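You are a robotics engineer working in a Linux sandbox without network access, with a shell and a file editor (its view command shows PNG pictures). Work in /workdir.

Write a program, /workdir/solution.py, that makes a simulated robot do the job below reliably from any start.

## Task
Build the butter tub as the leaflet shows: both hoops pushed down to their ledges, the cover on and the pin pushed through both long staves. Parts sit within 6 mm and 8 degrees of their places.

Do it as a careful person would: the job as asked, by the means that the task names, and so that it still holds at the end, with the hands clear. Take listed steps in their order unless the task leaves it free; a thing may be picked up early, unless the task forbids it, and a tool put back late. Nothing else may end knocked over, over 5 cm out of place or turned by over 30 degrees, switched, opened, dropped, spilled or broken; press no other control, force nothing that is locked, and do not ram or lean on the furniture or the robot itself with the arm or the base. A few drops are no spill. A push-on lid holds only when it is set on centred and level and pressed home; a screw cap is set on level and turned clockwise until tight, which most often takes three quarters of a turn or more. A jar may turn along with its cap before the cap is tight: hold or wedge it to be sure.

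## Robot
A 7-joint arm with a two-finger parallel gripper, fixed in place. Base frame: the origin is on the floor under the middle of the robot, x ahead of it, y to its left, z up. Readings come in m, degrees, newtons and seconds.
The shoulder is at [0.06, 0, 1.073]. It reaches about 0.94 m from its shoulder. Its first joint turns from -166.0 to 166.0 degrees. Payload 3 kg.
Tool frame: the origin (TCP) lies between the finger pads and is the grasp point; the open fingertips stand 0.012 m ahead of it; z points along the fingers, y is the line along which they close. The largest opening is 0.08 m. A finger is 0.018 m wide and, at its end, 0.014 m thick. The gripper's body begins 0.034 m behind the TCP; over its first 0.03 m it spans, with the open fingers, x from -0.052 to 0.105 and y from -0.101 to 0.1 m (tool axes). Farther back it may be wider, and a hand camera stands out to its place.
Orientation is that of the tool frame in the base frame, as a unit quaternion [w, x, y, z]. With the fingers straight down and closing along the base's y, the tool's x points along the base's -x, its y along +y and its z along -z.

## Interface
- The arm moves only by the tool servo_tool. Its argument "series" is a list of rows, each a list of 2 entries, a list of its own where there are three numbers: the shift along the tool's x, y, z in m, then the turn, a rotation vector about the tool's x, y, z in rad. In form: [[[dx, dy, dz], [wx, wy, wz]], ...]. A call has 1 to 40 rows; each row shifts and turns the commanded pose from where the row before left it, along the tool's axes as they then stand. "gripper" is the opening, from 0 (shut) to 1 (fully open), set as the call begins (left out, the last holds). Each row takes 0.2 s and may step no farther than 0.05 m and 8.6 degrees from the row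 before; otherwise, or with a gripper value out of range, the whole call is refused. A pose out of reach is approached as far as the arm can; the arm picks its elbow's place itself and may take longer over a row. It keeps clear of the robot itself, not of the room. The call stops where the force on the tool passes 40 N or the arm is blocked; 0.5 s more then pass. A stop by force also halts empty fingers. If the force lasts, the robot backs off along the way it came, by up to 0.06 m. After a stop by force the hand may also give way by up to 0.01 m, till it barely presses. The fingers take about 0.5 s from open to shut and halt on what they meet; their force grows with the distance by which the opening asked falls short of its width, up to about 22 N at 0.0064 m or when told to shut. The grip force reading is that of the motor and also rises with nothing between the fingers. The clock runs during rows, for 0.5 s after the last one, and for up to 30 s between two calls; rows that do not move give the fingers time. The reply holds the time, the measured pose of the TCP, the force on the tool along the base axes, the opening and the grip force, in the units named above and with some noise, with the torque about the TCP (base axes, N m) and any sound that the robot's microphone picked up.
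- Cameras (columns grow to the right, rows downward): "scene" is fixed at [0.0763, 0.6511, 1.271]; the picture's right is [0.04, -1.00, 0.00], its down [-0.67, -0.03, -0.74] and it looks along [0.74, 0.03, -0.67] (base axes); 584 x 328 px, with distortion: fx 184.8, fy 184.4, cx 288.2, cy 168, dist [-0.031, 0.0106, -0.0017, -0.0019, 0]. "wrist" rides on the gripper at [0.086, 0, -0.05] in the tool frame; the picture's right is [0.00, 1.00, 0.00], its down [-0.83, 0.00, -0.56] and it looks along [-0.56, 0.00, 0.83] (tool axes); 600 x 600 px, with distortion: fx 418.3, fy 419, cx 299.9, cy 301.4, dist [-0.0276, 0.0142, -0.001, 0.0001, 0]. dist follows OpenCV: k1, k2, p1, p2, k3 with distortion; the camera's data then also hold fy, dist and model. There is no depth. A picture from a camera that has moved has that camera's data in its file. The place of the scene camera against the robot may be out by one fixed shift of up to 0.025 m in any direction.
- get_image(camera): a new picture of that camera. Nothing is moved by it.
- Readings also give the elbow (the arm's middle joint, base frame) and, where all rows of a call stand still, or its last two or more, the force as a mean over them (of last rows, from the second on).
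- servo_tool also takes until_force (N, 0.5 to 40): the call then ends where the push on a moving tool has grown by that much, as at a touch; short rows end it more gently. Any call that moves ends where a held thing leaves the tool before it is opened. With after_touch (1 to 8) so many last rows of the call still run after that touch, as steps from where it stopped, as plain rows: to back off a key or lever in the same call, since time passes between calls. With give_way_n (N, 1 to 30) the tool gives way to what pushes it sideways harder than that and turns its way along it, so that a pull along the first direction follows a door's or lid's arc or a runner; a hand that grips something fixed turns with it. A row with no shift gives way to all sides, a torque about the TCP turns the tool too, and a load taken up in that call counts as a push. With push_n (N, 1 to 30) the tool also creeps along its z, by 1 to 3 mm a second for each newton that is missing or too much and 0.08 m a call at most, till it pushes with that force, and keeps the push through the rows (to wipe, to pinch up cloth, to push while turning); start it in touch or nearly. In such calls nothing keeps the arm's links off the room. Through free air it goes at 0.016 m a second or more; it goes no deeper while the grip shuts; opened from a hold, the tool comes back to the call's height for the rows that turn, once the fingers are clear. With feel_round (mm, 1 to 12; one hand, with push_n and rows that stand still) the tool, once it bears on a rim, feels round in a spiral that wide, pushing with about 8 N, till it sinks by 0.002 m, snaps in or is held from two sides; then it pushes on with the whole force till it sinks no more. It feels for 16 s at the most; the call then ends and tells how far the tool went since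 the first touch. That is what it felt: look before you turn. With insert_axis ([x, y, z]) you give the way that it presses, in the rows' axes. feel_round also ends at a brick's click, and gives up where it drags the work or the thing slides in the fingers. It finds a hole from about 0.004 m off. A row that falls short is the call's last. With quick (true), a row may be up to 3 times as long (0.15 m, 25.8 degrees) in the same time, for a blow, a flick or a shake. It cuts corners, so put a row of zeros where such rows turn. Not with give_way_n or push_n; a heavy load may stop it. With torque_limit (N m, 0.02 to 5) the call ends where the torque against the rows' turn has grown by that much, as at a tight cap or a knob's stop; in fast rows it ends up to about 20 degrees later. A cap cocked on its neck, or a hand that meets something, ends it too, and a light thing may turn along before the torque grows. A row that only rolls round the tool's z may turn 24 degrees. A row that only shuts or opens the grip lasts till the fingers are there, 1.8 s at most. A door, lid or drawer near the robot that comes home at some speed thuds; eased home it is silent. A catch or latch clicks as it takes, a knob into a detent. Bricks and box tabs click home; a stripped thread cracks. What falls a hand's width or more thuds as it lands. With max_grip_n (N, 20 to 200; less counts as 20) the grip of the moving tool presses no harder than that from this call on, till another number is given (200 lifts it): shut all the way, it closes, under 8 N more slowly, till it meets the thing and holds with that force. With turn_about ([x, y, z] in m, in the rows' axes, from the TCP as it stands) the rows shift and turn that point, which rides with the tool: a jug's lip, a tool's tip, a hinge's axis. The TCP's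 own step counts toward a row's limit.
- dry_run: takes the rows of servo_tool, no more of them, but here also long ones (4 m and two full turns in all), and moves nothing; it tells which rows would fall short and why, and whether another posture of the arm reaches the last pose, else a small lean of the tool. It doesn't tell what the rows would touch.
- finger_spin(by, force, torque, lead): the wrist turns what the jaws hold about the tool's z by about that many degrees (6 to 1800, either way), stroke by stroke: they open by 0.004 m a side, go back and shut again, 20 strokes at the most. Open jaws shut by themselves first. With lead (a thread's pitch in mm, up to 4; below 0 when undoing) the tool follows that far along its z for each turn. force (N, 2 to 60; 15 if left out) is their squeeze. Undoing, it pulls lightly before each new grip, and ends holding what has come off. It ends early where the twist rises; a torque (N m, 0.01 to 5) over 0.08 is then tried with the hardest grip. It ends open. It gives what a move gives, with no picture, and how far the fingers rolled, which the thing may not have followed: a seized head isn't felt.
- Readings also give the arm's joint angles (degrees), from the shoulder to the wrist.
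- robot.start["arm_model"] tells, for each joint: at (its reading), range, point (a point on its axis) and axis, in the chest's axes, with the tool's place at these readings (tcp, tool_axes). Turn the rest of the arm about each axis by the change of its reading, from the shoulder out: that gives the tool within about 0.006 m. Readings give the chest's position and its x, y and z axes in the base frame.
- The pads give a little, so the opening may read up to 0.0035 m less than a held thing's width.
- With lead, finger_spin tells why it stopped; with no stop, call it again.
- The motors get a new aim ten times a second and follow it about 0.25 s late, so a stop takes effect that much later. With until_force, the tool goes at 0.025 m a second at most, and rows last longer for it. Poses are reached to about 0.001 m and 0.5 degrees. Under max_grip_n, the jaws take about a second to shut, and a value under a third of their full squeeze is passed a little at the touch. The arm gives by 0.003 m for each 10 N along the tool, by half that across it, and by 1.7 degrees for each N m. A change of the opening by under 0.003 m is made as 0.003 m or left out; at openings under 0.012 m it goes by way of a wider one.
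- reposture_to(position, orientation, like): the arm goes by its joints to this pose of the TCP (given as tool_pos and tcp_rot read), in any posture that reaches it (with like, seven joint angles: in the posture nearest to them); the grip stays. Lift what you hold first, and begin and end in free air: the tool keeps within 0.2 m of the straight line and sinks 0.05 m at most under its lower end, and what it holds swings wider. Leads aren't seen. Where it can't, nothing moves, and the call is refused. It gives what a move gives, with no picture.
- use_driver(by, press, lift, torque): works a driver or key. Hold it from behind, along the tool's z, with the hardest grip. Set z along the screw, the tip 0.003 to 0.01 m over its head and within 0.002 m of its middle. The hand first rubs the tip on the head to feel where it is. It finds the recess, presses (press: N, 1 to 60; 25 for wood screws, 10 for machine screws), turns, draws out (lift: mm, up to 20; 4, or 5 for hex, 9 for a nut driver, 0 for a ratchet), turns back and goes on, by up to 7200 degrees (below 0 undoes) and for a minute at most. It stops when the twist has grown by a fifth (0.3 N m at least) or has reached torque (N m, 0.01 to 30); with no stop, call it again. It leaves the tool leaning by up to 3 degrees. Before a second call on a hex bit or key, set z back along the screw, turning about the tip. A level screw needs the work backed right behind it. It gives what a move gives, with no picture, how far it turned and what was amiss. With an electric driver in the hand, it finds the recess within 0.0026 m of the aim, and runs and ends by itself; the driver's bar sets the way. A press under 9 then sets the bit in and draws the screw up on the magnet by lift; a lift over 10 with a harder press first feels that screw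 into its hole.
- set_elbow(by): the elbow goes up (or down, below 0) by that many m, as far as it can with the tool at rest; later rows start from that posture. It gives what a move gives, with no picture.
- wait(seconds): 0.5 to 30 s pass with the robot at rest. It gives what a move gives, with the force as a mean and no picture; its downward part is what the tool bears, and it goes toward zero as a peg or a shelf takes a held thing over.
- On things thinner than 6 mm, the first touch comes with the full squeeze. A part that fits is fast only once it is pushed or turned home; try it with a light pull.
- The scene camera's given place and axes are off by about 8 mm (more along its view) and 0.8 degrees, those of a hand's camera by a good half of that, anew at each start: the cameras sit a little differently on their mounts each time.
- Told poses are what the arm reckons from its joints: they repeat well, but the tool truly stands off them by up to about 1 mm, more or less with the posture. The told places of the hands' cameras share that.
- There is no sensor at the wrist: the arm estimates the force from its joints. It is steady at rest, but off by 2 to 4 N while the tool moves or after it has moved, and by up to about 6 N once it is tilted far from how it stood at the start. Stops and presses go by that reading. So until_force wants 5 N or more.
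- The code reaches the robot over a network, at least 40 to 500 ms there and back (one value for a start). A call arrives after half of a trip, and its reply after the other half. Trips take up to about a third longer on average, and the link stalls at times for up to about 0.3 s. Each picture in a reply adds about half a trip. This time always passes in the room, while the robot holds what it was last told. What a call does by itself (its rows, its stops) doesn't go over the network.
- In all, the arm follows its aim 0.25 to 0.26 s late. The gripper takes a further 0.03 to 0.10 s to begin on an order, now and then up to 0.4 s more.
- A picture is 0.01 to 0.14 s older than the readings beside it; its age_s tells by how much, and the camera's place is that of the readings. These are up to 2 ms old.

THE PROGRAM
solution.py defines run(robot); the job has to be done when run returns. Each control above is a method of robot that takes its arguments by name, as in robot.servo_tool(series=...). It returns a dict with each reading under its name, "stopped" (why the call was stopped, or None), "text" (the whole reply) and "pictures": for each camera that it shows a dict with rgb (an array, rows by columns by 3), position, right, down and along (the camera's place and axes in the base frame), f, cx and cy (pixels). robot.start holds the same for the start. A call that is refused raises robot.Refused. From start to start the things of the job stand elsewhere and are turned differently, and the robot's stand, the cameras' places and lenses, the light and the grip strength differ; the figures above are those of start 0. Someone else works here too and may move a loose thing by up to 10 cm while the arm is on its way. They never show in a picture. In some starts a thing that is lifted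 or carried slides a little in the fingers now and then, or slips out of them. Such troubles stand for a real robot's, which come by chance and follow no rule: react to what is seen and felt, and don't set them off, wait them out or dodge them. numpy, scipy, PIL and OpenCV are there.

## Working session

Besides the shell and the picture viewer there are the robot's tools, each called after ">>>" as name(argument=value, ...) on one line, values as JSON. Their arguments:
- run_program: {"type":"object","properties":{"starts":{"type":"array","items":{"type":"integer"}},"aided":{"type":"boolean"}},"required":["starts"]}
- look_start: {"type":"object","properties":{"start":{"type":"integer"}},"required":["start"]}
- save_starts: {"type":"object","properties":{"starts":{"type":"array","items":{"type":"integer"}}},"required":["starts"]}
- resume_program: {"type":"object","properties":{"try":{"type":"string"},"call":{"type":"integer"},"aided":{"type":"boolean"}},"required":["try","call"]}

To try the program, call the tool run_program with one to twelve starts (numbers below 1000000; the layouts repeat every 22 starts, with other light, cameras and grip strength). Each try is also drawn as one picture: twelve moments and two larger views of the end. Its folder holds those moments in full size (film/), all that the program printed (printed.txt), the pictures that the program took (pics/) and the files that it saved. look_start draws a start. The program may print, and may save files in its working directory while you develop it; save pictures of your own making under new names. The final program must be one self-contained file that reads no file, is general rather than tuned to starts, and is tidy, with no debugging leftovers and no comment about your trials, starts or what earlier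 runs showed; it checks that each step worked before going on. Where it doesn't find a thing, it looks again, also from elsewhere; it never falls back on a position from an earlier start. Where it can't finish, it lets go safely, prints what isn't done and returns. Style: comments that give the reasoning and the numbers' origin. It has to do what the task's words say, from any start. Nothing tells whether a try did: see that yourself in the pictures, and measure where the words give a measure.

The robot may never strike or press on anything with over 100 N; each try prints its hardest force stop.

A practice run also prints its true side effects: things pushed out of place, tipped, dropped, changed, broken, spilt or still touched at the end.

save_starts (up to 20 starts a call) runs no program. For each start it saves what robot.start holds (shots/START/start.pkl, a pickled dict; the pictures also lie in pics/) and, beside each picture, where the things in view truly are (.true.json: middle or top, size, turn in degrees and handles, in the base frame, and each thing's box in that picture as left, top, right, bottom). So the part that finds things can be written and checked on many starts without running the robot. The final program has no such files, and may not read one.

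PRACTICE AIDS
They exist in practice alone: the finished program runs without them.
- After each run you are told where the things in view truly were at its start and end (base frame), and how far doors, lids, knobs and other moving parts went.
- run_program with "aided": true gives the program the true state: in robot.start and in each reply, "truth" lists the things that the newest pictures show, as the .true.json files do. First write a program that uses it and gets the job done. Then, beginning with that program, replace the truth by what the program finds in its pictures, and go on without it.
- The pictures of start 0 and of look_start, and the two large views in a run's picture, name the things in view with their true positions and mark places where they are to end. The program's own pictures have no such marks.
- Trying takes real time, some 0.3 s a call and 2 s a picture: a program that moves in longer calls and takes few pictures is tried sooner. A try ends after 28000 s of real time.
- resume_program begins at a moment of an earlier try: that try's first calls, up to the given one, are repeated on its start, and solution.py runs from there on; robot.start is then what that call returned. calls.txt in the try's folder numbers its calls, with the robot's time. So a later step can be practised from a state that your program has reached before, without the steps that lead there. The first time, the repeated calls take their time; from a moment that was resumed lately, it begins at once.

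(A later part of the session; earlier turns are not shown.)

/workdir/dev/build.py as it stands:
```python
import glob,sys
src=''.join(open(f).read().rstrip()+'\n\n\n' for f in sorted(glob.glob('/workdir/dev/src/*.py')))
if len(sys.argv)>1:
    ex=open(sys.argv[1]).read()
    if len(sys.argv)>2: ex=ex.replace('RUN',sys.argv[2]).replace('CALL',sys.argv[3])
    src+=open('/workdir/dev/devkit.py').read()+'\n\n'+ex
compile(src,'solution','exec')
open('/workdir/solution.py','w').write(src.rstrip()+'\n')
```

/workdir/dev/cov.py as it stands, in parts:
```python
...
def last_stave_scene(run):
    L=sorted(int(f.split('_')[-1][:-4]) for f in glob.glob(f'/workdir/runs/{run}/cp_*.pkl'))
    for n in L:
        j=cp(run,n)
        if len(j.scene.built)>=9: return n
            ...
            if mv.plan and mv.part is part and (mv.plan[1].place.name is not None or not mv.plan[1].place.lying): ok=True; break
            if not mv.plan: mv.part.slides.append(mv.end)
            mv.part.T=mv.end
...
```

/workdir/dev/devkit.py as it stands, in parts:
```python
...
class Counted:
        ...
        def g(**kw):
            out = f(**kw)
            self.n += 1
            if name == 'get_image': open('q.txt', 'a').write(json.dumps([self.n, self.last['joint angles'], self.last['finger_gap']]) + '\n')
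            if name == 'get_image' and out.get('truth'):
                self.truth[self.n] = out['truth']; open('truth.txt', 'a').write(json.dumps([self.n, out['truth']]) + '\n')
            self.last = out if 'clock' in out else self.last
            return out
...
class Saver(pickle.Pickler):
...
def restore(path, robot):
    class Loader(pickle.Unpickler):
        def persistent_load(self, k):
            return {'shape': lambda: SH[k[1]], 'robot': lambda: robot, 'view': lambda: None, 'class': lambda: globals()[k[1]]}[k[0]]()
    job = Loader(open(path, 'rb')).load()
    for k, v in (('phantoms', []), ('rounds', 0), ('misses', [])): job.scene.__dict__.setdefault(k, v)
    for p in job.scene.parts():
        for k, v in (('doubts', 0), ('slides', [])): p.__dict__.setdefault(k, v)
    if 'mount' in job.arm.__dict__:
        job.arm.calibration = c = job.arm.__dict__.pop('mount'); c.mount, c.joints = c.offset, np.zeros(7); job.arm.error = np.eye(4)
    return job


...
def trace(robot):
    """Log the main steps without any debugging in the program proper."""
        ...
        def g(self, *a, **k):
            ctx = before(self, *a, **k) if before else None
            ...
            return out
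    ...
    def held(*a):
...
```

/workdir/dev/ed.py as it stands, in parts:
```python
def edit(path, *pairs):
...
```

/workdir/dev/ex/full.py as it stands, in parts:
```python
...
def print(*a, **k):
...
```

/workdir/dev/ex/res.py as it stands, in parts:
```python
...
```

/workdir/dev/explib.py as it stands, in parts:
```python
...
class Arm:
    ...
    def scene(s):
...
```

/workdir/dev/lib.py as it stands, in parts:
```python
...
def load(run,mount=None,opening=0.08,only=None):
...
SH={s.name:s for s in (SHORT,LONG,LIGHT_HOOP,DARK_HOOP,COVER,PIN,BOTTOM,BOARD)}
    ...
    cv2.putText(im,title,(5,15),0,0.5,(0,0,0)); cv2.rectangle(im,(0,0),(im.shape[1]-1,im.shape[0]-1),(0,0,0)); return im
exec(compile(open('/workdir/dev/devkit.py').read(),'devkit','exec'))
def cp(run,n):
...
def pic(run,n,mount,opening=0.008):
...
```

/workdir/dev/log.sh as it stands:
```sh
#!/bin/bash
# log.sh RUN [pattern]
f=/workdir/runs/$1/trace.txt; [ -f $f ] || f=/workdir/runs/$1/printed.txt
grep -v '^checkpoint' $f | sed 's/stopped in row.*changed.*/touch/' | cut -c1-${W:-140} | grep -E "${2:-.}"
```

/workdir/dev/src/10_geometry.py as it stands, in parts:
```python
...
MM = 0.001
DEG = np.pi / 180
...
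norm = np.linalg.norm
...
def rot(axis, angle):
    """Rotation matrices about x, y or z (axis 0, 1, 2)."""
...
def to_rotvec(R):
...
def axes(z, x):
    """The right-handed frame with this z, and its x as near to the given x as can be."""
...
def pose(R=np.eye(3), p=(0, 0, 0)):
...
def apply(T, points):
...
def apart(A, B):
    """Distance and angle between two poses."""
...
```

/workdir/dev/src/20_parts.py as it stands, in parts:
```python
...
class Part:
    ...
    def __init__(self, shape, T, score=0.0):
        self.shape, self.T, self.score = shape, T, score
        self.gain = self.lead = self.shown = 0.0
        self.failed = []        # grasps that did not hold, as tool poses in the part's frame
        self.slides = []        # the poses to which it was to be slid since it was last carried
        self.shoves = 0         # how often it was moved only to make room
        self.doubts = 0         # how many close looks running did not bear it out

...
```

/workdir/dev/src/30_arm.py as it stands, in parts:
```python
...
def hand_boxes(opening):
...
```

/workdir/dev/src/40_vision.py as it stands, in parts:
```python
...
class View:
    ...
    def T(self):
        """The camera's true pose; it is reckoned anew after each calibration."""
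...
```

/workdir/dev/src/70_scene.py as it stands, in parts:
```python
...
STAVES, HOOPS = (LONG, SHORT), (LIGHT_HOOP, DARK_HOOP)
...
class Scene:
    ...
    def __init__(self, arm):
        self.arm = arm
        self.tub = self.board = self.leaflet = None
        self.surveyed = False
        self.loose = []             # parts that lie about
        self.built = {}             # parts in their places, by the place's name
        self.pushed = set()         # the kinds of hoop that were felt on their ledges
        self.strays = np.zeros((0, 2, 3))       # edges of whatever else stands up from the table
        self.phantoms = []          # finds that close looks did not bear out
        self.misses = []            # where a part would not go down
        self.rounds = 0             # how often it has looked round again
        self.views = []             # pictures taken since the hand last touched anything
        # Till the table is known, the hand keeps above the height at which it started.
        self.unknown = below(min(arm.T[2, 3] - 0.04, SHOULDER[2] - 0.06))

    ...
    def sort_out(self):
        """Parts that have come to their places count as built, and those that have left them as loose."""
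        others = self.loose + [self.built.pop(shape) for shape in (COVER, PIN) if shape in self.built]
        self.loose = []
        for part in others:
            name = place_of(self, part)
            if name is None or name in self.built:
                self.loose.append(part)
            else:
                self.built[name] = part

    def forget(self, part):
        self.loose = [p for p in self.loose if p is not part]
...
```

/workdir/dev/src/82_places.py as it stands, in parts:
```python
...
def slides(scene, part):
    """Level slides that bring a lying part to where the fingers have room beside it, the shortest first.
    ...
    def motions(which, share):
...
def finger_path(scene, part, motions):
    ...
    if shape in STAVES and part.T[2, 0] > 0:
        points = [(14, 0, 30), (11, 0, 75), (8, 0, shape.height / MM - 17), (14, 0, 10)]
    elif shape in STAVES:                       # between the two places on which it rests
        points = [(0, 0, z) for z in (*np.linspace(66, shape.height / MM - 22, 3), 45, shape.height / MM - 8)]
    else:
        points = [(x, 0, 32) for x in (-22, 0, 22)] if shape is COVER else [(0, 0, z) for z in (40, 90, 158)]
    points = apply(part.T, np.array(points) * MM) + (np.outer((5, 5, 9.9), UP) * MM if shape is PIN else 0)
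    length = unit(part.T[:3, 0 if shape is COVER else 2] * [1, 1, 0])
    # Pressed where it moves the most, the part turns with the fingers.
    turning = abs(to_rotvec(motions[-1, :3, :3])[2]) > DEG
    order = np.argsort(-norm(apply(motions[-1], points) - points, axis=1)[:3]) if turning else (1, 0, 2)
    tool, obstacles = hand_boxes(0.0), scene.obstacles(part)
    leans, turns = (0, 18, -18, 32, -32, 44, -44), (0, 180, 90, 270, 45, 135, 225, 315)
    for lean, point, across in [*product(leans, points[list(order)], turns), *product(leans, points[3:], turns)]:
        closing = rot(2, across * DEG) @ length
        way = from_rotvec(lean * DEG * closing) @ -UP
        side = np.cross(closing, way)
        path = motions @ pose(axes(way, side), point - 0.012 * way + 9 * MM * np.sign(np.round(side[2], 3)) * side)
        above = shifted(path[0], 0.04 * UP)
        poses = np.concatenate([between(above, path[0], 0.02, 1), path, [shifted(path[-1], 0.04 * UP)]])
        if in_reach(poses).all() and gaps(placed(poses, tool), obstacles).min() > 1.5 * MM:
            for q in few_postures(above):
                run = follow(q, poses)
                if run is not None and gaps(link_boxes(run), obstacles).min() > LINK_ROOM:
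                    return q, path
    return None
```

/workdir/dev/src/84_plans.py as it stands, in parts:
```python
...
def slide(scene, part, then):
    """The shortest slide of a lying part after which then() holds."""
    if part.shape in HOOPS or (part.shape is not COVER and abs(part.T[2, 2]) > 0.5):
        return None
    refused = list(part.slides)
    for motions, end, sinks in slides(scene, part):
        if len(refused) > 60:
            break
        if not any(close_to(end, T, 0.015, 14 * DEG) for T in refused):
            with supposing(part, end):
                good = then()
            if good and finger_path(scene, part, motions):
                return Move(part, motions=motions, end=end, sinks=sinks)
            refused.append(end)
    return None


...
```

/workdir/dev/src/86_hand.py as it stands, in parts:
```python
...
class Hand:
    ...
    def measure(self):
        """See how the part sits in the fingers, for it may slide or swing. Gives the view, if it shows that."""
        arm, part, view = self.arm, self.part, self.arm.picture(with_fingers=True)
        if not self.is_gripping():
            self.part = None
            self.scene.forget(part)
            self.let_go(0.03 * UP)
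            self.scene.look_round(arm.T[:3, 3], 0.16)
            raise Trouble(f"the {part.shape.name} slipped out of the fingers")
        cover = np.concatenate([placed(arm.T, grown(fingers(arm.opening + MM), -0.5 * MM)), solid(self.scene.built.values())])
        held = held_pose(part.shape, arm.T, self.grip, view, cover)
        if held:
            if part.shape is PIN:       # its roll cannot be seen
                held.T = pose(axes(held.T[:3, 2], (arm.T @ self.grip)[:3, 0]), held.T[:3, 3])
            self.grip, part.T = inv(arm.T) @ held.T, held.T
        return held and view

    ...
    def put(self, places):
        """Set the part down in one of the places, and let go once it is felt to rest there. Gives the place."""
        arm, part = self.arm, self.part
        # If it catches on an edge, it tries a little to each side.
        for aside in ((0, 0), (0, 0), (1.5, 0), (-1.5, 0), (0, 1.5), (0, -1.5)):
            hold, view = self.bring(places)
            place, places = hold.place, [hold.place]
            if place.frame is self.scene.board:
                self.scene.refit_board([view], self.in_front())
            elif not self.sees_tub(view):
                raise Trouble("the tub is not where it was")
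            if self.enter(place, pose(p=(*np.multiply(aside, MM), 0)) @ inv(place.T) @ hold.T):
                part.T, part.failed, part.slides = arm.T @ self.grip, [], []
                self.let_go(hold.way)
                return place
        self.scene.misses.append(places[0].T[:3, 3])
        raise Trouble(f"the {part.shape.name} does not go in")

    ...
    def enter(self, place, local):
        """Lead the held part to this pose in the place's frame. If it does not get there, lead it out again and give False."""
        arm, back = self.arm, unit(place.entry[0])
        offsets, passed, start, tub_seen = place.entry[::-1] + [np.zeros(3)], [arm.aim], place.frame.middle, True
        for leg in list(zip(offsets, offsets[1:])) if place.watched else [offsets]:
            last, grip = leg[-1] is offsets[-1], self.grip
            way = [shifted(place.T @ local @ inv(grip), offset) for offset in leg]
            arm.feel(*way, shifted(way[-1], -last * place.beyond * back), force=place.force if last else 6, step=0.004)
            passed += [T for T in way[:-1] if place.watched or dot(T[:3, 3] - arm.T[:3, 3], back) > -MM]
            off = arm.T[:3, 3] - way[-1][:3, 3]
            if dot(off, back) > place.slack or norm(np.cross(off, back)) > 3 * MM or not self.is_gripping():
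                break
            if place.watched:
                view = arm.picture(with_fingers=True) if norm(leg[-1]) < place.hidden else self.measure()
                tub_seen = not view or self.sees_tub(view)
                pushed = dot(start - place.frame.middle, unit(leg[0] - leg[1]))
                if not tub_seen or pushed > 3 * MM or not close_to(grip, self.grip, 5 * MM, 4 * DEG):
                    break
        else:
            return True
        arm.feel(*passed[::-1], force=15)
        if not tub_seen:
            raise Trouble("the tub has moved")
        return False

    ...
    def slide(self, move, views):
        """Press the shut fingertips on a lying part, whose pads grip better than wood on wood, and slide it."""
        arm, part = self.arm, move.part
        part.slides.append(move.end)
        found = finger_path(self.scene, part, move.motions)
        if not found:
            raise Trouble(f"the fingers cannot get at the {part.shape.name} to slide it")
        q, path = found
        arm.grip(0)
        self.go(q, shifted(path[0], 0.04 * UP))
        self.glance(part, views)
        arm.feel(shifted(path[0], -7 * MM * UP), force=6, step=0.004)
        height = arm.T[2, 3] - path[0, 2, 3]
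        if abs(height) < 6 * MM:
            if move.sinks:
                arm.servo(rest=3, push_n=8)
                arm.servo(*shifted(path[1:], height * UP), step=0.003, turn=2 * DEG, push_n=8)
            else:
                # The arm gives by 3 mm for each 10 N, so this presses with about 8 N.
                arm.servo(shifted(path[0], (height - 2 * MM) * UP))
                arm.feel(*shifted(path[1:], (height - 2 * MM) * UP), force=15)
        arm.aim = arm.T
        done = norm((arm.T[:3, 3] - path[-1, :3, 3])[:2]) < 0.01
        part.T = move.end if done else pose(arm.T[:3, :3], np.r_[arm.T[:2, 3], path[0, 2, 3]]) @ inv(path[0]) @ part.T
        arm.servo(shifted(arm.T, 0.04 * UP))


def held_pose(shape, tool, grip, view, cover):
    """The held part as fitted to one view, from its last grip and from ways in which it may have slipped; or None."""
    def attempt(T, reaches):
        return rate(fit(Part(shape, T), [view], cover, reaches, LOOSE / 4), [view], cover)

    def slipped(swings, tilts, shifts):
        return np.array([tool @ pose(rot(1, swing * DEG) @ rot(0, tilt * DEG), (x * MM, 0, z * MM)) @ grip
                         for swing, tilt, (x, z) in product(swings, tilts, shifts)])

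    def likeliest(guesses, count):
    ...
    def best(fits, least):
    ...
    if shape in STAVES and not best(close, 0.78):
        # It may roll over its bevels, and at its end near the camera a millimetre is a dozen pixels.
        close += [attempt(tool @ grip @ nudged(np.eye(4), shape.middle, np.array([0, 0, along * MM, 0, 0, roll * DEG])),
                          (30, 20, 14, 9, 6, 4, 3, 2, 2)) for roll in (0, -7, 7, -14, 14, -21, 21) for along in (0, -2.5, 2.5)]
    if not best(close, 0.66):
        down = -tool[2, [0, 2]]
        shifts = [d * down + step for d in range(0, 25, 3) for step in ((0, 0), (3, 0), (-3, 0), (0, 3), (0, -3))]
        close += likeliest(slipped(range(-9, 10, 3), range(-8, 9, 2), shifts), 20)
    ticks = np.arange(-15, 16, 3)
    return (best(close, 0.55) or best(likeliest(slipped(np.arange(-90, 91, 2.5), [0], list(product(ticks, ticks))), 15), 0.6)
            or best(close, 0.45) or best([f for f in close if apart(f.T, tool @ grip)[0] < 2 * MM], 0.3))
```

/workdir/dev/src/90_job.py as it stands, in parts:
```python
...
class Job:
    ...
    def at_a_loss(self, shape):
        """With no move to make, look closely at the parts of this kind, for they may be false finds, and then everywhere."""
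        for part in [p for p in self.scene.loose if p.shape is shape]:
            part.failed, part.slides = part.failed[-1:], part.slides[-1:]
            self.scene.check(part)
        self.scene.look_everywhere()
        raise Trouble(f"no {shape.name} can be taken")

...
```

View /workdir/pics/a.png

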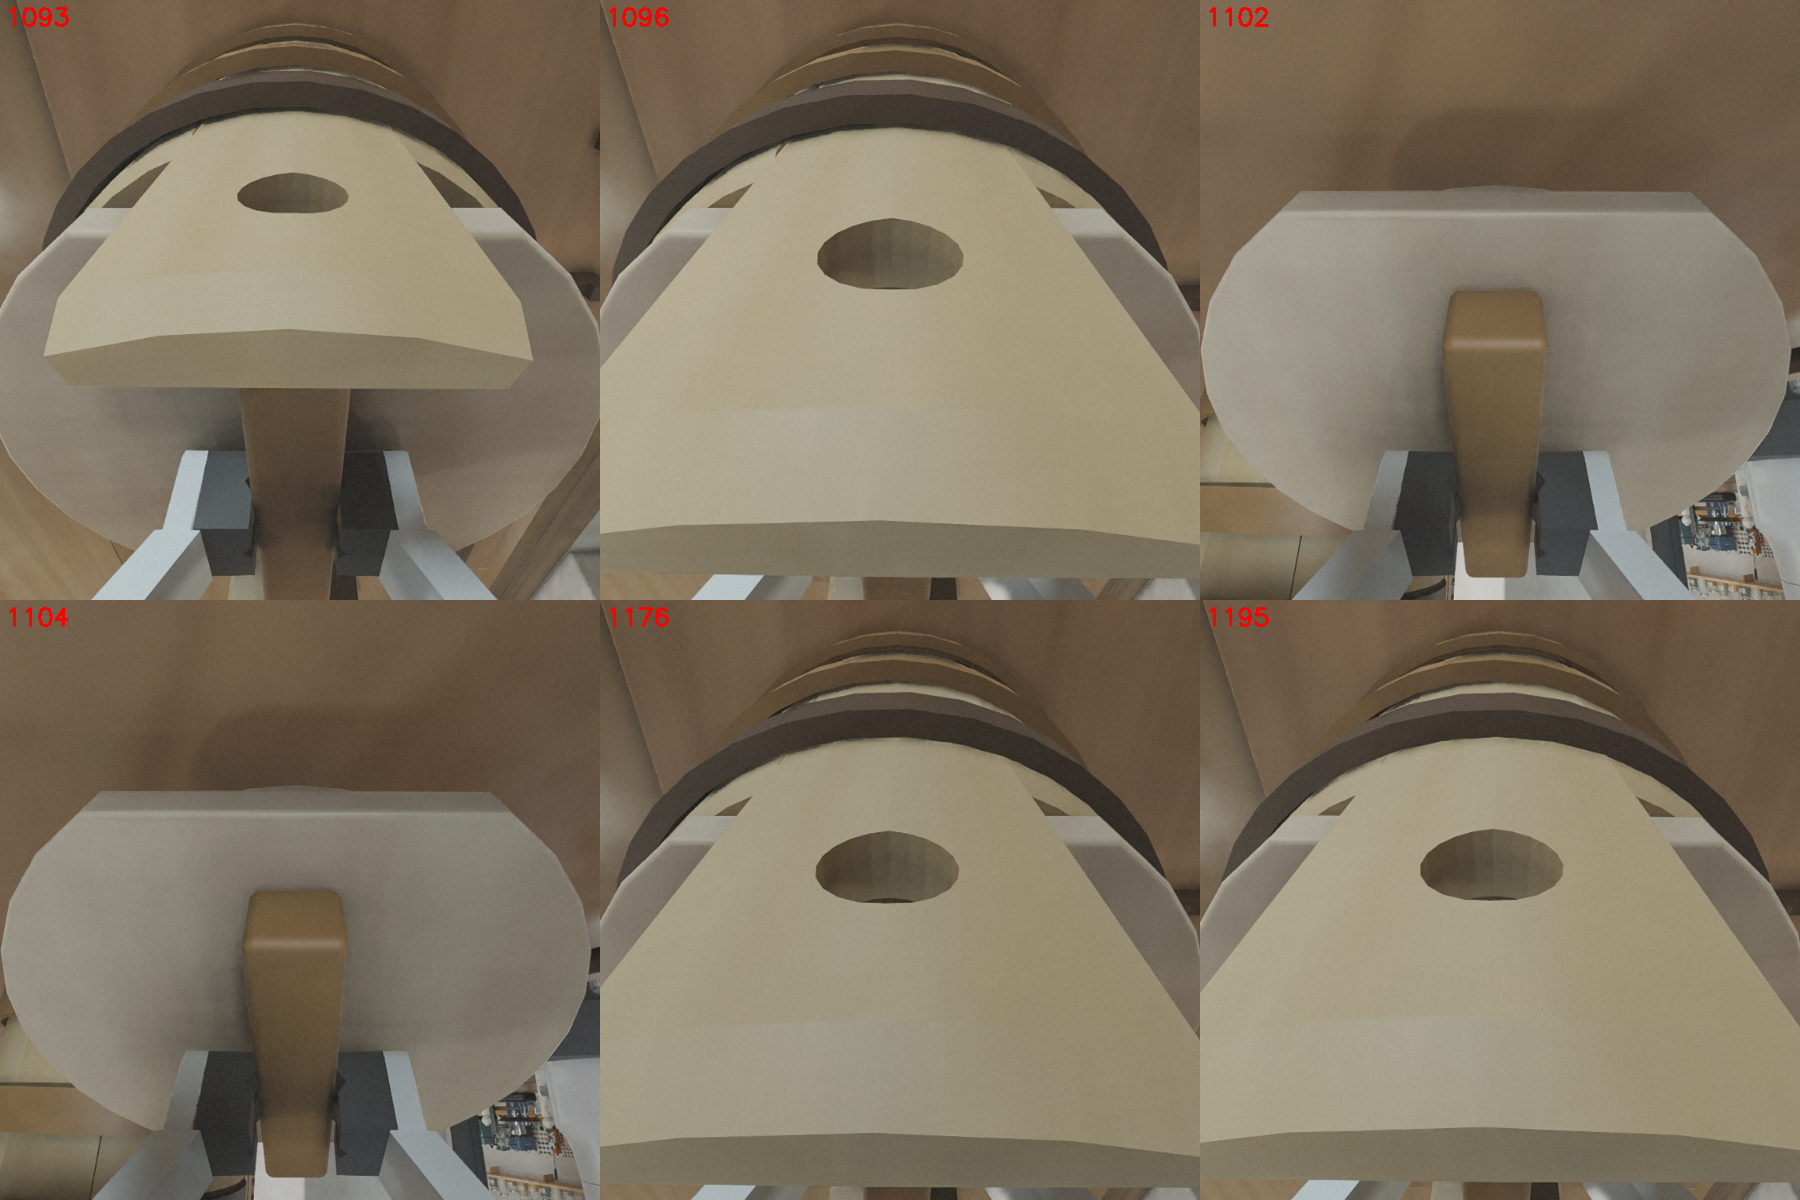

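```bash
cd /workdir/dev; cp src/86_hand.py /tmp/old_hand.py; cat > e1.py <<'E'
from ed import edit
edit('src/86_hand.py',
('''            if place.watched:
                view =''','''            if place.watched and not (last and place.beyond):       # a touch in the right place needs no look
                view ='''),
('''    ticks = np.arange(-15, 16, 3)
    return (best(close, 0.55) or best(likeliest(slipped(np.arange(-90, 91, 2.5), [0], list(product(ticks, ticks))), 15), 0.6)
            or best(close, 0.45) or best([f for f in close if apart(f.T, tool @ grip)[0] < 2 * MM], 0.3))''',
'''    if not best(close, 0.55):
        shifts = list(product(range(-15, 16, 3), repeat=2))
        close += [f for f in likeliest(slipped(np.arange(-90, 91, 2.5), [0], shifts), 15) if f.score > 0.6]
    return best(close, 0.45) or best([f for f in close if apart(f.T, tool @ grip)[0] < 2 * MM], 0.3)'''),
('''part.T, part.failed, part.slides = arm.T @ self.grip, [], []''','''part.T, part.failed = arm.T @ self.grip, []'''),
('''        part.slides.append(move.end)
''','''        self.scene.slides.append(move.end)
'''),
)
edit('src/20_parts.py',('''        self.slides = []        # the poses to which it was to be slid since it was last carried
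''',''))
edit('src/70_scene.py',('''        self.misses = []  ''','''        self.slides = []            # the poses to which parts were to be slid since the last part was built in
        self.misses = []  '''))
edit('src/84_plans.py',('''    refused = list(part.slides)
''','''    refused = list(scene.slides)
'''),('''        if len(refused) > 60:''','''        if len(refused) > len(scene.slides) + 60:'''))
edit('src/90_job.py',('''        for part in [p for p in self.scene.loose if p.shape is shape]:
            part.failed, part.slides = part.failed[-1:], part.slides[-1:]
''','''        self.scene.slides = self.scene.slides[-1:]
        for part in [p for p in self.scene.loose if p.shape is shape]:
            part.failed = part.failed[-1:]
'''))
edit('src/70_scene.py',('''            else:
                self.built[name] = part
''','''            else:
                self.built[name] = part
'''),('since the last part was built in','and which are not tried again'))
edit('src/82_places.py',
(('''    # Pressed where it moves the most''','''        closing = rot(2, across'''),'''    # The part turns with the fingers only if they touch it along a line, which on a stave's arc is its crown, and
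    # if they also move it by some 0.7 mm for each degree. So it is pressed where it moves the most.
    turn = abs(to_rotvec(motions[-1, :3, :3])[2]) / DEG
    travels = norm(apply(motions[-1], points) - points, axis=1)
    order = np.argsort(-travels[:3]) if turn > 1 else (1, 0, 2)
    arched = turn > 1 and shape in STAVES and part.T[2, 0] > 0
    tool, obstacles = hand_boxes(0.0), scene.obstacles(part)
    leans, turns = (0, 18, -18, 32, -32, 44, -44), (0, 180, 90, 270, 45, 135, 225, 315)
    for lean, k, across in [*product(leans, order, turns), *product(leans, range(3, len(points)), turns)]:
        if travels[k] < 0.7 * MM * turn or (arched and lean and across % 180):
            continue
'''),
('''pose(axes(way, side), point - 0.012''','''pose(axes(way, side), points[k] - 0.012'''),
)
edit('devkit.py',("('misses', []))","('misses', []), ('slides', []))"))
edit('cov.py',("mv.part.slides.append","s.slides.append"))
E
python e1.py; cat > t5.py <<'E'
# regression of held_pose on logged inputs
from lib import *
new=held_pose
src=open('/tmp/old_hand.py').read(); g=dict(globals()); exec(src[src.index('def held_pose'):],g); old=g['held_pose']
for run in sys.argv[1:]:
    L=sorted(int(f.split('_')[-1][:-4]) for f in glob.glob(f'/workdir/runs/{run}/cp_*.pkl')); cal=cp(run,L[-1]).arm.calibration
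    f=open(f'/workdir/runs/{run}/held.pkl','rb'); n=0
    sc={int(l.split('[')[1].split()[0]):float(l.split('held s')[1][:4]) for l in open(f'/workdir/runs/{run}/trace.txt') if 'held s' in l and 'in hand' in l}
    while True:
        try: call,name,tool,grip,cover,VT=pickle.load(f)
        except EOFError: break
        if 0.0<sc.get(call,0)>0.62 and sc.get(call,0)<0.88: continue
        v=pic(run,call,cal,None); n+=1
        a,b=old(SH[name],tool,grip,v,cover),new(SH[name],tool,grip,v,cover)
        d=lambda p: p and 's%.2f g%.0f n%.0f d%.1f a%.1f'%(p.score,p.gain,p.shown,*np.multiply(apart(p.T,tool@grip),(1e3,1/DEG)))
        if d(a)!=d(b): print(run,call,name,d(a),'|',d(b),flush=True)
    print(run,n,flush=True)
E
(python t5.py 041_start230 041_start0 041_start18 040_start15 040_start16 040_start19 > /tmp/h1.txt 2>&1 &); python t5.py 041_start7 041_start201 041_start214 040_start18 040_start20 040_start21; sleep 20; cat /tmp/h1.txt
```

```text
041_start7 0
041_start201 6
041_start214 13
040_start18 9
040_start20 6
040_start21 18
041_start230 21
041_start0 14
041_start18 17
040_start15 12
040_start16 13
```

```bash
cd /workdir/dev; cat /tmp/h1.txt | tail -2; python build.py ex/res.py 041_start7 724; ls /workdir/runs/041_start7/cp_724.pkl
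```

```text
040_start16 13
040_start19 7
/workdir/runs/041_start7/cp_724.pkl
```

>>> resume_program(try="041_start7", call=724, aided=true)

```text
start 7: the program ran to its end; ended at 1577 s after 330 calls; force stops 0; side effects: none; picture: runs/042_start7/film.png
truly, at the start (base frame, m): long stave middle [0.232, 0.793, 0.733], turned -30.0 degrees; short stave middle [0.361, 0.587, 0.758], turned -135.0 degrees; short stave middle [0.171, 0.704, 0.736], turned 20.0 degrees; short stave middle [0.441, 0.536, 0.736], turned -11.0 degrees; short stave middle [0.24, 0.559, 0.792], turned -45.0 degrees; long stave middle [0.255, 0.721, 0.766], turned -135.0 degrees; short stave middle [0.456, 0.737, 0.727], turned 155.0 degrees; short stave middle [0.395, 0.705, 0.736], turned -77.0 degrees; short stave middle [0.163, 0.636, 0.792], turned -45.0 degrees; short stave middle [0.224, 0.646, 0.751], turned -126.0 degrees; light hoop middle [0.665, 0.361, 0.738], turned -45.0 degrees; dark hoop middle [0.719, 0.07, 0.738], turned 30.0 degrees; tub cover middle [0.82, 0.253, 0.746], turned 40.0 degrees; locking pin middle [0.501, 0.287, 0.738], turned 118.0 degrees
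truly, at the end (base frame, m): long stave middle [0.481, 0.511, 0.825], turned 134.0 degrees; short stave middle [0.553, 0.521, 0.798], turned 62.0 degrees; short stave middle [0.532, 0.405, 0.797], turned -83.0 degrees; short stave middle [0.585, 0.456, 0.797], turned -10.0 degrees; short stave middle [0.515, 0.527, 0.798], turned 98.0 degrees; long stave middle [0.567, 0.422, 0.825], turned -46.0 degrees; short stave middle [0.494, 0.412, 0.797], turned -118.0 degrees; short stave middle [0.468, 0.439, 0.797], turned -155.0 degrees; short stave middle [0.579, 0.493, 0.797], turned 27.0 degrees; short stave middle [0.463, 0.477, 0.797], turned 171.0 degrees; light hoop middle [0.524, 0.465, 0.798], turned -76.0 degrees; dark hoop middle [0.719, 0.07, 0.738], turned 30.0 degrees; tub cover middle [0.82, 0.253, 0.746], turned 40.0 degrees; locking pin middle [0.501, 0.287, 0.738], turned 118.0 degrees; tub bottom middle [0.524, 0.466, 0.744], turned -45.0 degrees; stave board middle [0.488, 0.431, 0.736], turned -45.0 degrees
-0.70 
   glance [-0.1  0.1  0.2]
   held s0.73   [971 t1454 c25] in hand gap 39.3 True [ 0.6 -0.7 -0.6] [ 0.  -0.1  0.4]
   held s0.76   [976 t1463 c25] in hand gap 39.3 True [-0.7  0.9 -0.6] [-0.   0.3  0.4]
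checkpoint 979  t=1471 cpu=25
[979 t1471 c26] MOVE short stave (-210,-134,63) up [-0.  0.  1.] -> 8 (18,-61,68) c0.5
   update short stave True s0.67 2 [ 0.8 -0.4 -0.2] [-0.1 -0.3  0. ]
  take w8 at [  4.   0. 111.] way [ 0.  0. -1.] down -1.00 
   glance [-0.  0. -0.]
   held s0.78   [996 t1494 c27] in hand gap 7.5 True [0.  0.3 0.3] [-0.  -0.2  0.3]
   held s0.70   [1000 t1500 c27] in hand gap 7.5 True [-0.8 -0.7 -0.3] [0.1 0.1 0.2]
   tub True s0.69 [-0.   0.3 -0. ] [ 0.  0. -0.]
   feel short 4.3 F [ 0.1 -0.2  0.3] stopped in row 26: the force on the tool changed b
   tub True s0.55 [ 0.2 -0.2  0. ] [-0.  0. -0.]
   tub True s0.57 [ 0. -0.  0.] [-0.  0.  0.]
  TUB doubt [] 0:0.74(-0.6,0.9) 1:0.80(-1.0,0.0) 2:0.75(-1.5,-0.3) 3:0.56(-1.0,1.0) 4:0.71(-1.2,-0.1) 5:0.75(-1.2,-0.2) 6:0.47(-1.1,-0.7) 7:0.53(-0.6,0.2) 8:0.81(-0.7,-0.1) 9:0.39(-0.6,0.7)
checkpoint 1012  t=1520 cpu=28
[1012 t1520 c28] MOVE light hoop (175,25,9) up [-0. -0.  1.] -> light hoop (1,0,133) c0.3
   update light hoop True s0.64 2 [-0.1 -0.2  0.6] [ 0.1  0.1 -0. ]
  take w5 at [69.  0. 21.] way [ 0.  0. -1.] down -1.00 
   glance [-0.1  0.  -0.2]
   held s0.79   [1032 t1548 c29] in hand gap 4.4 True [ 0.2 -0.3  0.1] [0.1 0.1 0. ]
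   held s0.78   [1037 t1554 c30] in hand gap 4.4 True [ 0.1 -0.2  0. ] [-0.2 -0.1  0. ]
   tub True s0.65 [ 0.   0.1 -0. ] [0. 0. 0.]
   held s0.73   [1040 t1558 c30] in hand gap 4.4 True [ 0.3 -0.  -0.1] [-0.1  0.1 -0. ]
   tub True s0.68 [-0.2 -0.3  0. ] [-0. -0.  0.]
   held s0.77   [1043 t1563 c30] in hand gap 4.4 True [-0.5 -0.3  0.1] [-0.   0.1 -0. ]
   tub True s0.57 [-0.3  0.3 -0. ] [-0. -0.  0.]
   tub True s0.39 [ 0.7  0.1 -0. ] [-0.   0.   0.1]
   tub True s0.57 [-0.  0.  0.] [-0.  0. -0.]
  TUB doubt [] 0:0.74(-1.8,0.7) 1:0.72(-1.6,0.3) 2:0.78(-1.8,-0.3) 3:0.75(-1.8,0.0) 4:0.76(-1.6,0.3) 5:0.76(-1.3,-0.2) 6:0.52(-1.0,-0.8) 7:0.73(-0.9,0.2) 8:0.66(-1.0,-0.1) 9:0.45(-1.0,-0.6)
checkpoint 1054  t=1577 cpu=30
['pushing the light hoop down', 'putting the dark hoop on', 'pushing the dark hoop down', 'putting the cover on', 'putting the pin on']
[('light hoop', [0.524, 0.465, 0.798], 0), ('dark hoop', [0.719, 0.07, 0.738], 0), ('tub cover', [0.82, 0.253, 0.746], 0), ('locking pin', [0.501, 0.287, 0.738], 2), ('tub bottom', [0.524, 0.466, 0.744], 0)]
```

```bash
cd /workdir/dev; W=150 ./log.sh 042_start7 'MOVE|Trouble|update|STOP|ENTER' | head -40
```

```text
[724 t1080 c3] MOVE short stave (-239,144,-3) up [ 1.    0.02 -0.  ] -> slide -38 (-254,179,-3) cinf
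   update short stave True s0.68 2 [-0.  -0.8 -0.1] [-0.1  0.1  0.7]
   update short stave False s0.68 2 [0. 0. 0.] [0. 0. 0.]
   update short stave False s0.68 6 [0. 0. 0.] [0. 0. 0.]
   update short stave True s0.71 3 [ 1.2 -0.3  0.6] [-0.2 -0.2  2. ]
[773 t1148 c6] Trouble: the short stave was not where it had been seen
[773 t1148 c7] MOVE short stave (-259,77,5) up [-0.99  0.1  -0.07] -> slide -22 (-268,86,6) cinf
   update short stave True s0.81 2 [-0.9  0.9 -0.4] [ 0.3  0.3 -1.9]
   update short stave True s0.85 2 [ 0.8 -2.6 -1.2] [-0.9 -0.9  3.7]
[795 t1182 c9] MOVE short stave (-267,87,6) up [-1.    0.07 -0.07] -> None (265,-150,6) c3.6
   update short stave True s0.85 2 [-0.  0.  0.] [0. 0. 0.]
[814 t1218 c11] MOVE short stave (266,-150,7) up [-1.   -0.   -0.08] -> None (-265,-135,63) c3.1
   update short stave True s0.76 2 [ 1.  -1.2 -0.2] [-0.2 -0.8  4.3]
[842 t1260 c13] MOVE short stave (-265,-135,63) up [0. 0. 1.] -> 7 (-20,-60,68) c0.5
   update short stave True s0.76 2 [ 0.8 -0.2 -0.6] [-0.2  0.1 -0.1]
[879 t1320 c16] MOVE short stave (-264,162,-3) up [ 1.    0.01 -0.  ] -> slide -22 (-229,176,-3) cinf
   update short stave True s0.66 2 [ 0.1  0.  -0.2] [ 0.1  0.1 -0.4]
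   update short stave False s0.66 2 [0. 0. 0.] [0. 0. 0.]
   update short stave False s0.66 6 [0. 0. 0.] [0. 0. 0.]
[925 t1382 c19] Trouble: the short stave was not where it had been seen
[925 t1382 c20] MOVE short stave (-257,169,-3) up [ 1.   -0.01 -0.  ] -> None (265,-150,7) c4.4
   update short stave True s0.73 2 [-0.4  0.5 -0.1] [ 0.2  0.2 -1.1]
[953 t1430 c24] MOVE short stave (266,-149,7) up [ 1. -0.  0.] -> None (-210,-135,63) c2.6
   update short stave True s0.76 2 [-0.2 -0.2 -0.6] [ 0.1  0.1 -0.2]
[979 t1471 c26] MOVE short stave (-210,-134,63) up [-0.  0.  1.] -> 8 (18,-61,68) c0.5
   update short stave True s0.67 2 [ 0.8 -0.4 -0.2] [-0.1 -0.3  0. ]
[1012 t1520 c28] MOVE light hoop (175,25,9) up [-0. -0.  1.] -> light hoop (1,0,133) c0.3
   update light hoop True s0.64 2 [-0.1 -0.2  0.6] [ 0.1  0.1 -0. ]
```

```bash
cd /workdir/dev; cat > t6.py <<'E'
import glob,re
for f in sorted(glob.glob('/workdir/runs/0[34]*/trace.txt')):
    L=open(f).read().split('\n')
    for i,l in enumerate(L):
        if 'MOVE' in l and 'slide' in l:
            ups=[]
            for m in L[i+1:i+14]:
                if 'MOVE' in m or 'Trouble' in m: break
                if 'update' in m: ups.append(m)
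            fs=[m.split('F')[1][:18] for m in L[i+1:i+8] if 'feel short' in m and 'None' in m]
            print(f.split('/')[3],l.split('MOVE')[1][:-5],'|',ups[1].split('stave')[-1][:60] if len(ups)>1 else '-',fs[:1])
E
python t6.py | cut -c1-200 | tail -70
```

```text
035_start7  short stave (-338,-85,21) up [0.81 0.58 0.09] -> slide (-119,-78,7) |  False s0.55 2 [0. 0. 0.] [0. 0. 0.] []
035_start7  short stave (-259,77,7) up [-1.    0.07 -0.07] -> slide (-144,77,6) |  True s0.84 2 [ 1.4  2.  -1.2] [ 0.3 -1.6 -4.4] [' [-2.3  1.8  5.5] ']
035_start7  short stave (-143,76,7) up [-1.   -0.08 -0.06] -> slide (-120,86,6) |  True s0.80 2 [ 0.4  2.  -0.2] [-0.1 -0.7 -5.3] [' [-5.2 -2.6  5.5] ']
035_start8  long stave (-455,-114,-5) up [-1.   -0.07 -0.05] -> slide (-479,-114,-5) |  False s0.78 2 [0. 0. 0.] [0. 0. 0.] []
035_start8  short stave (-228,-73,6) up [-1.    0.06 -0.07] -> slide (-148,-73,6) |  True s0.46 2 [  2.5   1.1 -28.9] [ 2.9  0.4 -2.5] []
035_start8  short stave (-177,-72,6) up [-0.99 -0.05 -0.09] -> slide (-98,-84,6) |  False s0.52 2 [0. 0. 0.] [0. 0. 0.] []
035_start8  short stave (-108,-78,6) up [-0.99  0.08 -0.07] -> slide (-42,-123,6) |  True s0.71 2 [ 0.2 -2.1 -0.9] [-0.8 -0.9 -0.3] [' [-2.   5.1  9.4] ']
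038_start12  long stave (-417,-10,18) up [ 0.64 -0.77  0.  ] -> slide 22 (-480,86,-3) |  True s0.89 2 [-0.5  0.4 -0.4] [-0.2  0.5 -1.1] []
038_start12  long stave (-417,-10,17) up [ 0.65 -0.76  0.  ] -> slide 0 (-448,147,-3) |  False s0.89 2 [0. 0. 0.] [-0.  0.  0.] []
038_start12  short stave (-126,-66,6) up [-0.99 -0.08 -0.08] -> slide 22 (-126,-66,6) |  True s0.60 2 [0.7 1.  0.2] [-0.5 -0.9  4.8] [' [ 1.7 -0.1  8.9] ']
038_start13  short stave (34,-111,6) up [-0.99  0.1  -0.07] -> slide 10 (89,-111,6) |  True s0.65 2 [ 0.7 -0.1 -0.8] [ 1.3 -0.9  4.7] [' [ 3.   5.9 12.4] ']
038_start13  short stave (-325,74,11) up [-0.99 -0.13  0.06] -> slide 0 (-329,85,6) |  True s0.65 2 [ 0.8 -2.5  1.3] [ 0.4 -1.  -5.3] []
038_start14  short stave (-269,69,6) up [-1.   -0.06 -0.07] -> slide 0 (-252,86,6) |  True s0.65 2 [ 1.6 -1.2  0.4] [-0.4 -1.   5.4] [' [-5.9 -0.8  7.4] ']
038_start14  short stave (-252,86,6) up [-0.99  0.09 -0.07] -> slide -10 (-240,86,6) |  True s0.79 2 [ 1.4 -0.7 -0. ] [ 0.3 -1.   5.4] [' [-1.3  3.4  8.5] ']
038_start14  short stave (-240,85,6) up [-0.99  0.09 -0.07] -> slide 0 (-216,84,6) |  True s0.67 2 [ 0.8 -1.7 -0.8] [-0.1 -0.6  5.6] [' [-0.2  2.9  7.9] ']
038_start14  short stave (-217,83,6) up [-0.99  0.1  -0.08] -> slide -10 (-206,87,6) |  True s0.74 2 [ 1.  -1.9 -1.3] [-0.7 -0.9  5. ] [' [-4.9  0.9  8.1] ']
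038_start14  short stave (-449,-154,-2) up [-0.95  0.3  -0.07] -> slide 0 (-487,-154,-4) |  True s0.72 2 [ 0.6 -1.5 -1.1] [ 0.5 -0.8  4.1] []
038_start15  long stave (-440,79,2) up [-0.98 -0.18  0.04] -> slide 22 (-478,79,-5) |  False s0.88 2 [0. 0. 0.] [0. 0. 0.] []
038_start15  long stave (-335,76,6) up [-1.    0.   -0.05] -> slide 0 (-327,84,5) |  True s0.65 2 [ 0.2 -2.3 -3. ] [-0.5 -0.2  5.7] [' [-1.  -0.3  6.5] ']
038_start15  short stave (-125,92,6) up [-0.99  0.1  -0.07] -> slide -10 (-133,84,6) |  False s0.83 2 [0. 0. 0.] [0. 0. 0.] [' [ 1.8 -1.3  7.5] ']
038_start17  short stave (-100,-48,7) up [-1.   -0.06 -0.07] -> slide 0 (-100,-163,6) |  True s0.71 2 [ 0.6  0.2 -0.8] [ 0.1 -1.2 -3.7] [' [1.1 0.5 7.3] Non']
038_start17  short stave (-367,141,-4) up [1.   0.01 0.  ] -> slide 0 (-358,164,-3) |  True s0.83 2 [-0.1 -0.6  1.6] [-0.6  0.  -0.6] [' [-2.8 -1.   4.9] ']
040_start15  long stave (-168,-74,5) up [-0.99 -0.1  -0.05] -> slide -10 (-168,-74,5) |  False s0.61 2 [0. 0. 0.] [0. 0. 0.] [' [-4.  -2.7  8.5] ']
040_start15  short stave (15,100,7) up [-0.99 -0.1  -0.08] -> slide 0 (-204,91,6) |  True s0.66 2 [  0.8  -2.4 -13.5] [-2.1  0.  -2.1] []
040_start15  short stave (-25,100,6) up [-0.99 -0.12 -0.07] -> slide 0 (-139,90,6) |  True s0.72 2 [ 0.4  1.7 -1. ] [ 0.3 -0.8 -5.3] [' [ 0.6 -0.6  7.3] ']
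040_start15  long stave (-440,80,1) up [-0.98 -0.17  0.04] -> slide 22 (-478,80,-5) |  False s0.90 2 [0. 0. 0.] [0. 0. 0.] []
040_start15  long stave (-468,81,-5) up [-0.99  0.09 -0.05] -> slide 0 (-479,76,-5) |  True s0.88 2 [-0.   2.3 -0.7] [ 0.9 -0.  -3.9] [' [2.7 1.  5.9] Non']
040_start15  short stave (-139,90,6) up [-0.99 -0.11 -0.07] -> slide -10 (-130,82,6) |  True s0.76 2 [-0.3 -2.5  2. ] [-0.8 -0.8 -5.8] [' [-1.5  2.9  7.1] ']
040_start18  short stave (-162,-67,6) up [-0.99  0.07 -0.07] -> slide 10 (-139,-76,6) |  True s0.64 2 [ 0.7 -4.3 -1. ] [-1.1 -0.9  5.6] [' [-1.7  3.   6.9] ']
040_start18  long stave (-488,41,3) up [ 1.   -0.02 -0.06] -> slide 38 (-488,3,-3) |  False s0.86 2 [0. 0. 0.] [0. 0. 0.] []
040_start18  short stave (-216,60,17) up [0.99 0.08 0.07] -> slide 22 (-103,82,7) |  True s0.83 2 [ 5.8 -4.7 -5.8] [-0.7  4.5 -0.9] []
040_start18  short stave (-336,-69,6) up [ 1.   -0.01  0.01] -> slide 0 (-374,-72,7) |  True s0.78 2 [0.1 0.2 0.6] [ 0.7  0.1 -0.5] [' [-0.3 -2.6  6.7] ']
040_start19  long stave (-356,-72,5) up [-1.   -0.08 -0.05] -> slide -72 (-515,-80,-5) |  True s0.60 2 [ 2.4  0.  -2.6] [-1.8 -0.6  0.7] []
040_start19  long stave (-394,-72,4) up [-1.   -0.06 -0.04] -> slide 55 (-501,-117,-5) |  True s0.54 2 [-0.4 -0.5 -0.2] [-0.2  0.1  0.2] []
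040_start19  long stave (-395,-73,5) up [-1.   -0.06 -0.04] -> slide 72 (-490,-136,-5) |  True s0.52 2 [ 0.3  0.3 -0.2] [ 0.   0.1 -0.4] []
040_start19  long stave (-395,-73,4) up [-1.   -0.07 -0.04] -> slide -72 (-490,-9,-5) |  True s0.53 2 [-0.4  0.2  0.2] [0.  0.  0.3] []
040_start19  long stave (-395,-73,5) up [-1.   -0.07 -0.04] -> slide -72 (-508,-95,-5) |  False s0.53 2 [0. 0. 0.] [0. 0. 0.] []
040_start20  short stave (-217,-63,7) up [ 1.   -0.01 -0.  ] -> slide 0 (-139,-78,7) |  True s0.84 2 [-0.4 -0.7  2.3] [-0.3  0.2  0.1] [' [-2.6  2.4  8. ] ']
040_start20  short stave (-328,70,6) up [-0.99  0.1  -0.07] -> slide 0 (-312,87,6) |  True s0.67 2 [ 0.8 -1.7 -2.4] [-0.1 -1.   4.7] [' [-2.2 -1.5 10.2] ']
041_start0  short stave (6,-164,16) up [ 0.81 -0.59  0.  ] -> slide -10 (226,-164,7) |  False s0.59 2 [0. 0. 0.] [0. 0. 0.] []
041_start0  short stave (-72,-98,7) up [-1.    0.06 -0.07] -> slide 55 (148,-98,6) |  True s0.64 2 [-0.1  0.6  1.4] [ 2.  -0.8  3.6] [' [-2.7  2.7  8.6] ']
041_start0  short stave (-64,-132,16) up [0.81 0.59 0.  ] -> slide 0 (-55,-124,7) |  True s0.84 2 [-0.4  2.4 -3.5] [4.4 0.1 0.1] []
041_start0  cover (364,64,16) up [0. 0. 1.] -> slide 0 (337,37,16) |    update cover True s0.54 2 [-0.6 -1.6 -0.6] [-0.2  0.3  0. [' [2.1 1.  6.2] Non']
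041_start18  short stave (-162,-67,7) up [-0.99  0.07 -0.07] -> slide 0 (-153,-75,6) |  True s0.63 2 [ 1.3 -1.2 -2.3] [-0.3 -1.1  5.4] [' [-0.5  3.9  5.8] ']
041_start18  long stave (-488,41,3) up [ 1.   -0.02 -0.06] -> slide 38 (-488,3,-3) |  False s0.85 2 [0. 0. 0.] [0. 0. 0.] []
041_start18  short stave (-216,60,17) up [0.99 0.08 0.07] -> slide 22 (-103,82,7) |  True s0.76 2 [ 5.3 -3.6 -6. ] [-1.6  4.5 -1.8] []
041_start18  short stave (-107,124,3) up [-0.99  0.05  0.11] -> slide 0 (-129,115,3) |  True s0.77 2 [-0.  -1.1 -2.3] [-1.2 -0.5 -0.3] [' [ 3.5 -0.4  6.1] ']
041_start18  short stave (-336,-68,6) up [ 1.   -0.01  0.01] -> slide 0 (-371,-54,7) |  True s0.81 2 [-0.5  0.6 -1.9] [ 0.9  0.2 -0.7] [' [ 1.9 -3.9  8.2] ']
041_start18  short stave (-453,-128,-4) up [-1.   -0.07 -0.07] -> slide 0 (-480,-154,-4) |  True s0.86 2 [1.3 1.5 0.3] [ 0.3 -1.2 -3.8] [' [5.9 1.3 7.7] Non']
041_start201  short stave (-144,89,6) up [-0.99 -0.09 -0.07] -> slide 22 (-159,168,-4) |  False s0.78 2 [0. 0. 0.] [0. 0. 0.] [' [-0.8 -0.2 -0.5] ']
041_start201  short stave (-446,2,-1) up [-0.95  0.3  -0.07] -> slide 0 (-451,-9,-1) |  True s0.69 2 [ 2.9 -1.  -2.5] [ -2.6   0.2 -18.7] [' [ 0.5 -1.2  1.4] ']
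041_start201  short stave (-451,-6,-4) up [-1.   -0.02 -0.07] -> slide 0 (-477,20,-4) |  True s0.83 2 [ 1.6  6.9 -0.8] [ 0.7 -1.1 -4.9] []
041_start201  cover (405,72,16) up [-0.  0.  1.] -> slide 0 (378,45,16) |    update cover False s0.79 2 [0. 0. 0.] [0. 0. 0.] [' [ 1.2 -0.3  6.8] ']
041_start230  short stave (-194,-60,6) up [-1.   -0.06 -0.07] -> slide 10 (-159,-75,6) |  True s0.73 2 [ 0.7 -1.8 -2.1] [-0.8 -0.7  4.1] [' [-0.8  4.1 10.9] ']
041_start230  short stave (-192,-55,7) up [ 1. -0.  0.] -> slide 0 (-154,-55,7) |  True s0.88 2 [ -0.1  -3.5 -16.5] [-0.5  0.  -0.1] [' [ 1.4 -2.3 10.3] ']
041_start230  short stave (-171,-55,7) up [ 1.  0. -0.] -> slide 0 (-154,-72,7) |  True s0.90 2 [ 0.1 -4.  -4.2] [-0.1  0.1 -0. ] [' [ 1.3  1.7 10.7] ']
041_start230  short stave (-484,-83,-4) up [-0.99 -0.1  -0.07] -> slide 0 (-484,-83,-4) |  True s0.74 2 [0.7 1.5 0.5] [-0.5 -1.  -4.9] [' [ 3.  -0.4  9.2] ']
041_start7  short stave (-119,-10,18) up [ 0.61  0.79 -0.  ] -> slide -10 (-87,-167,7) |  True s0.83 2 [-0.2 -0.9 -0.6] [0.4 0.5 3.4] []
041_start7  short stave (-118,-9,18) up [0.66 0.75 0.  ] -> slide 0 (-96,-122,7) |  True s0.85 2 [ 1.4 -1.5 -0.5] [-0.2 -0.3  2.6] []
041_start7  short stave (-117,-8,18) up [0.69 0.72 0.  ] -> slide 38 (-86,-82,7) |  False s0.85 2 [0. 0. 0.] [ 0. -0.  0.] []
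041_start7  short stave (-339,-85,21) up [0.81 0.58 0.09] -> slide 0 (-119,-77,7) |  True s0.76 4 [-0.2  0.9 -1.1] [0.1 0.1 0. ] []
041_start7  short stave (-334,-82,16) up [0.99 0.02 0.15] -> slide -10 (-114,-82,7) |  True s0.81 2 [0.  2.  4.5] [ 1.5  0.  -0.2] []
041_start7  short stave (-239,144,-3) up [ 1.    0.02 -0.  ] -> slide -38 (-225,179,-3) |  False s0.74 2 [0. 0. 0.] [0. 0. 0.] [' [-2.7 -3.5  3.5] ']
041_start7  short stave (-234,165,-3) up [ 1.  0. -0.] -> slide -38 (-217,182,-3) |  False s0.72 2 [0. 0. 0.] [0. 0. 0.] [' [-3.8 -2.8  2.9] ']
041_start7  short stave (-232,167,-3) up [ 1. -0. -0.] -> slide -38 (-215,183,-3) |  False s0.68 2 [0. 0. 0.] [0. 0. 0.] [' [-4.5 -2.6  1.2] ']
041_start7  short stave (-231,168,-4) up [ 1.   -0.01  0.  ] -> slide -38 (-214,185,-3) |  False s0.64 2 [0. 0. 0.] [0. 0. 0.] [' [-1.6 -1.6  5.3] ']
041_start7  short stave (-230,169,-3) up [ 1.  0. -0.] -> slide -38 (-230,181,-3) |  False s0.66 2 [0. 0. 0.] [0. 0. 0.] [' [ 2.5 -1.7  3.5] ']
041_start7  short stave (-239,167,-3) up [ 1. -0. -0.] -> slide -22 (-234,178,-3) |  False s0.67 2 [0. 0. 0.] [0. 0. 0.] [' [-0.1 -3.7  6.4] ']
041_start7  short stave (-241,167,-3) up [ 1.    0.01 -0.  ] -> slide -10 (-230,172,-3) |  True s0.70 2 [-0.3  2.7  0.1] [ 6.7  0.1 -0.5] [' [-4.9  1.4  4.5] ']
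041_start7  short stave (-232,168,-3) up [1.   0.01 0.  ] -> slide -22 (-228,179,-3) |  False s0.70 2 [0. 0. 0.] [0. 0. 0.] [' [-0.7 -3.8  3.8] ']
```

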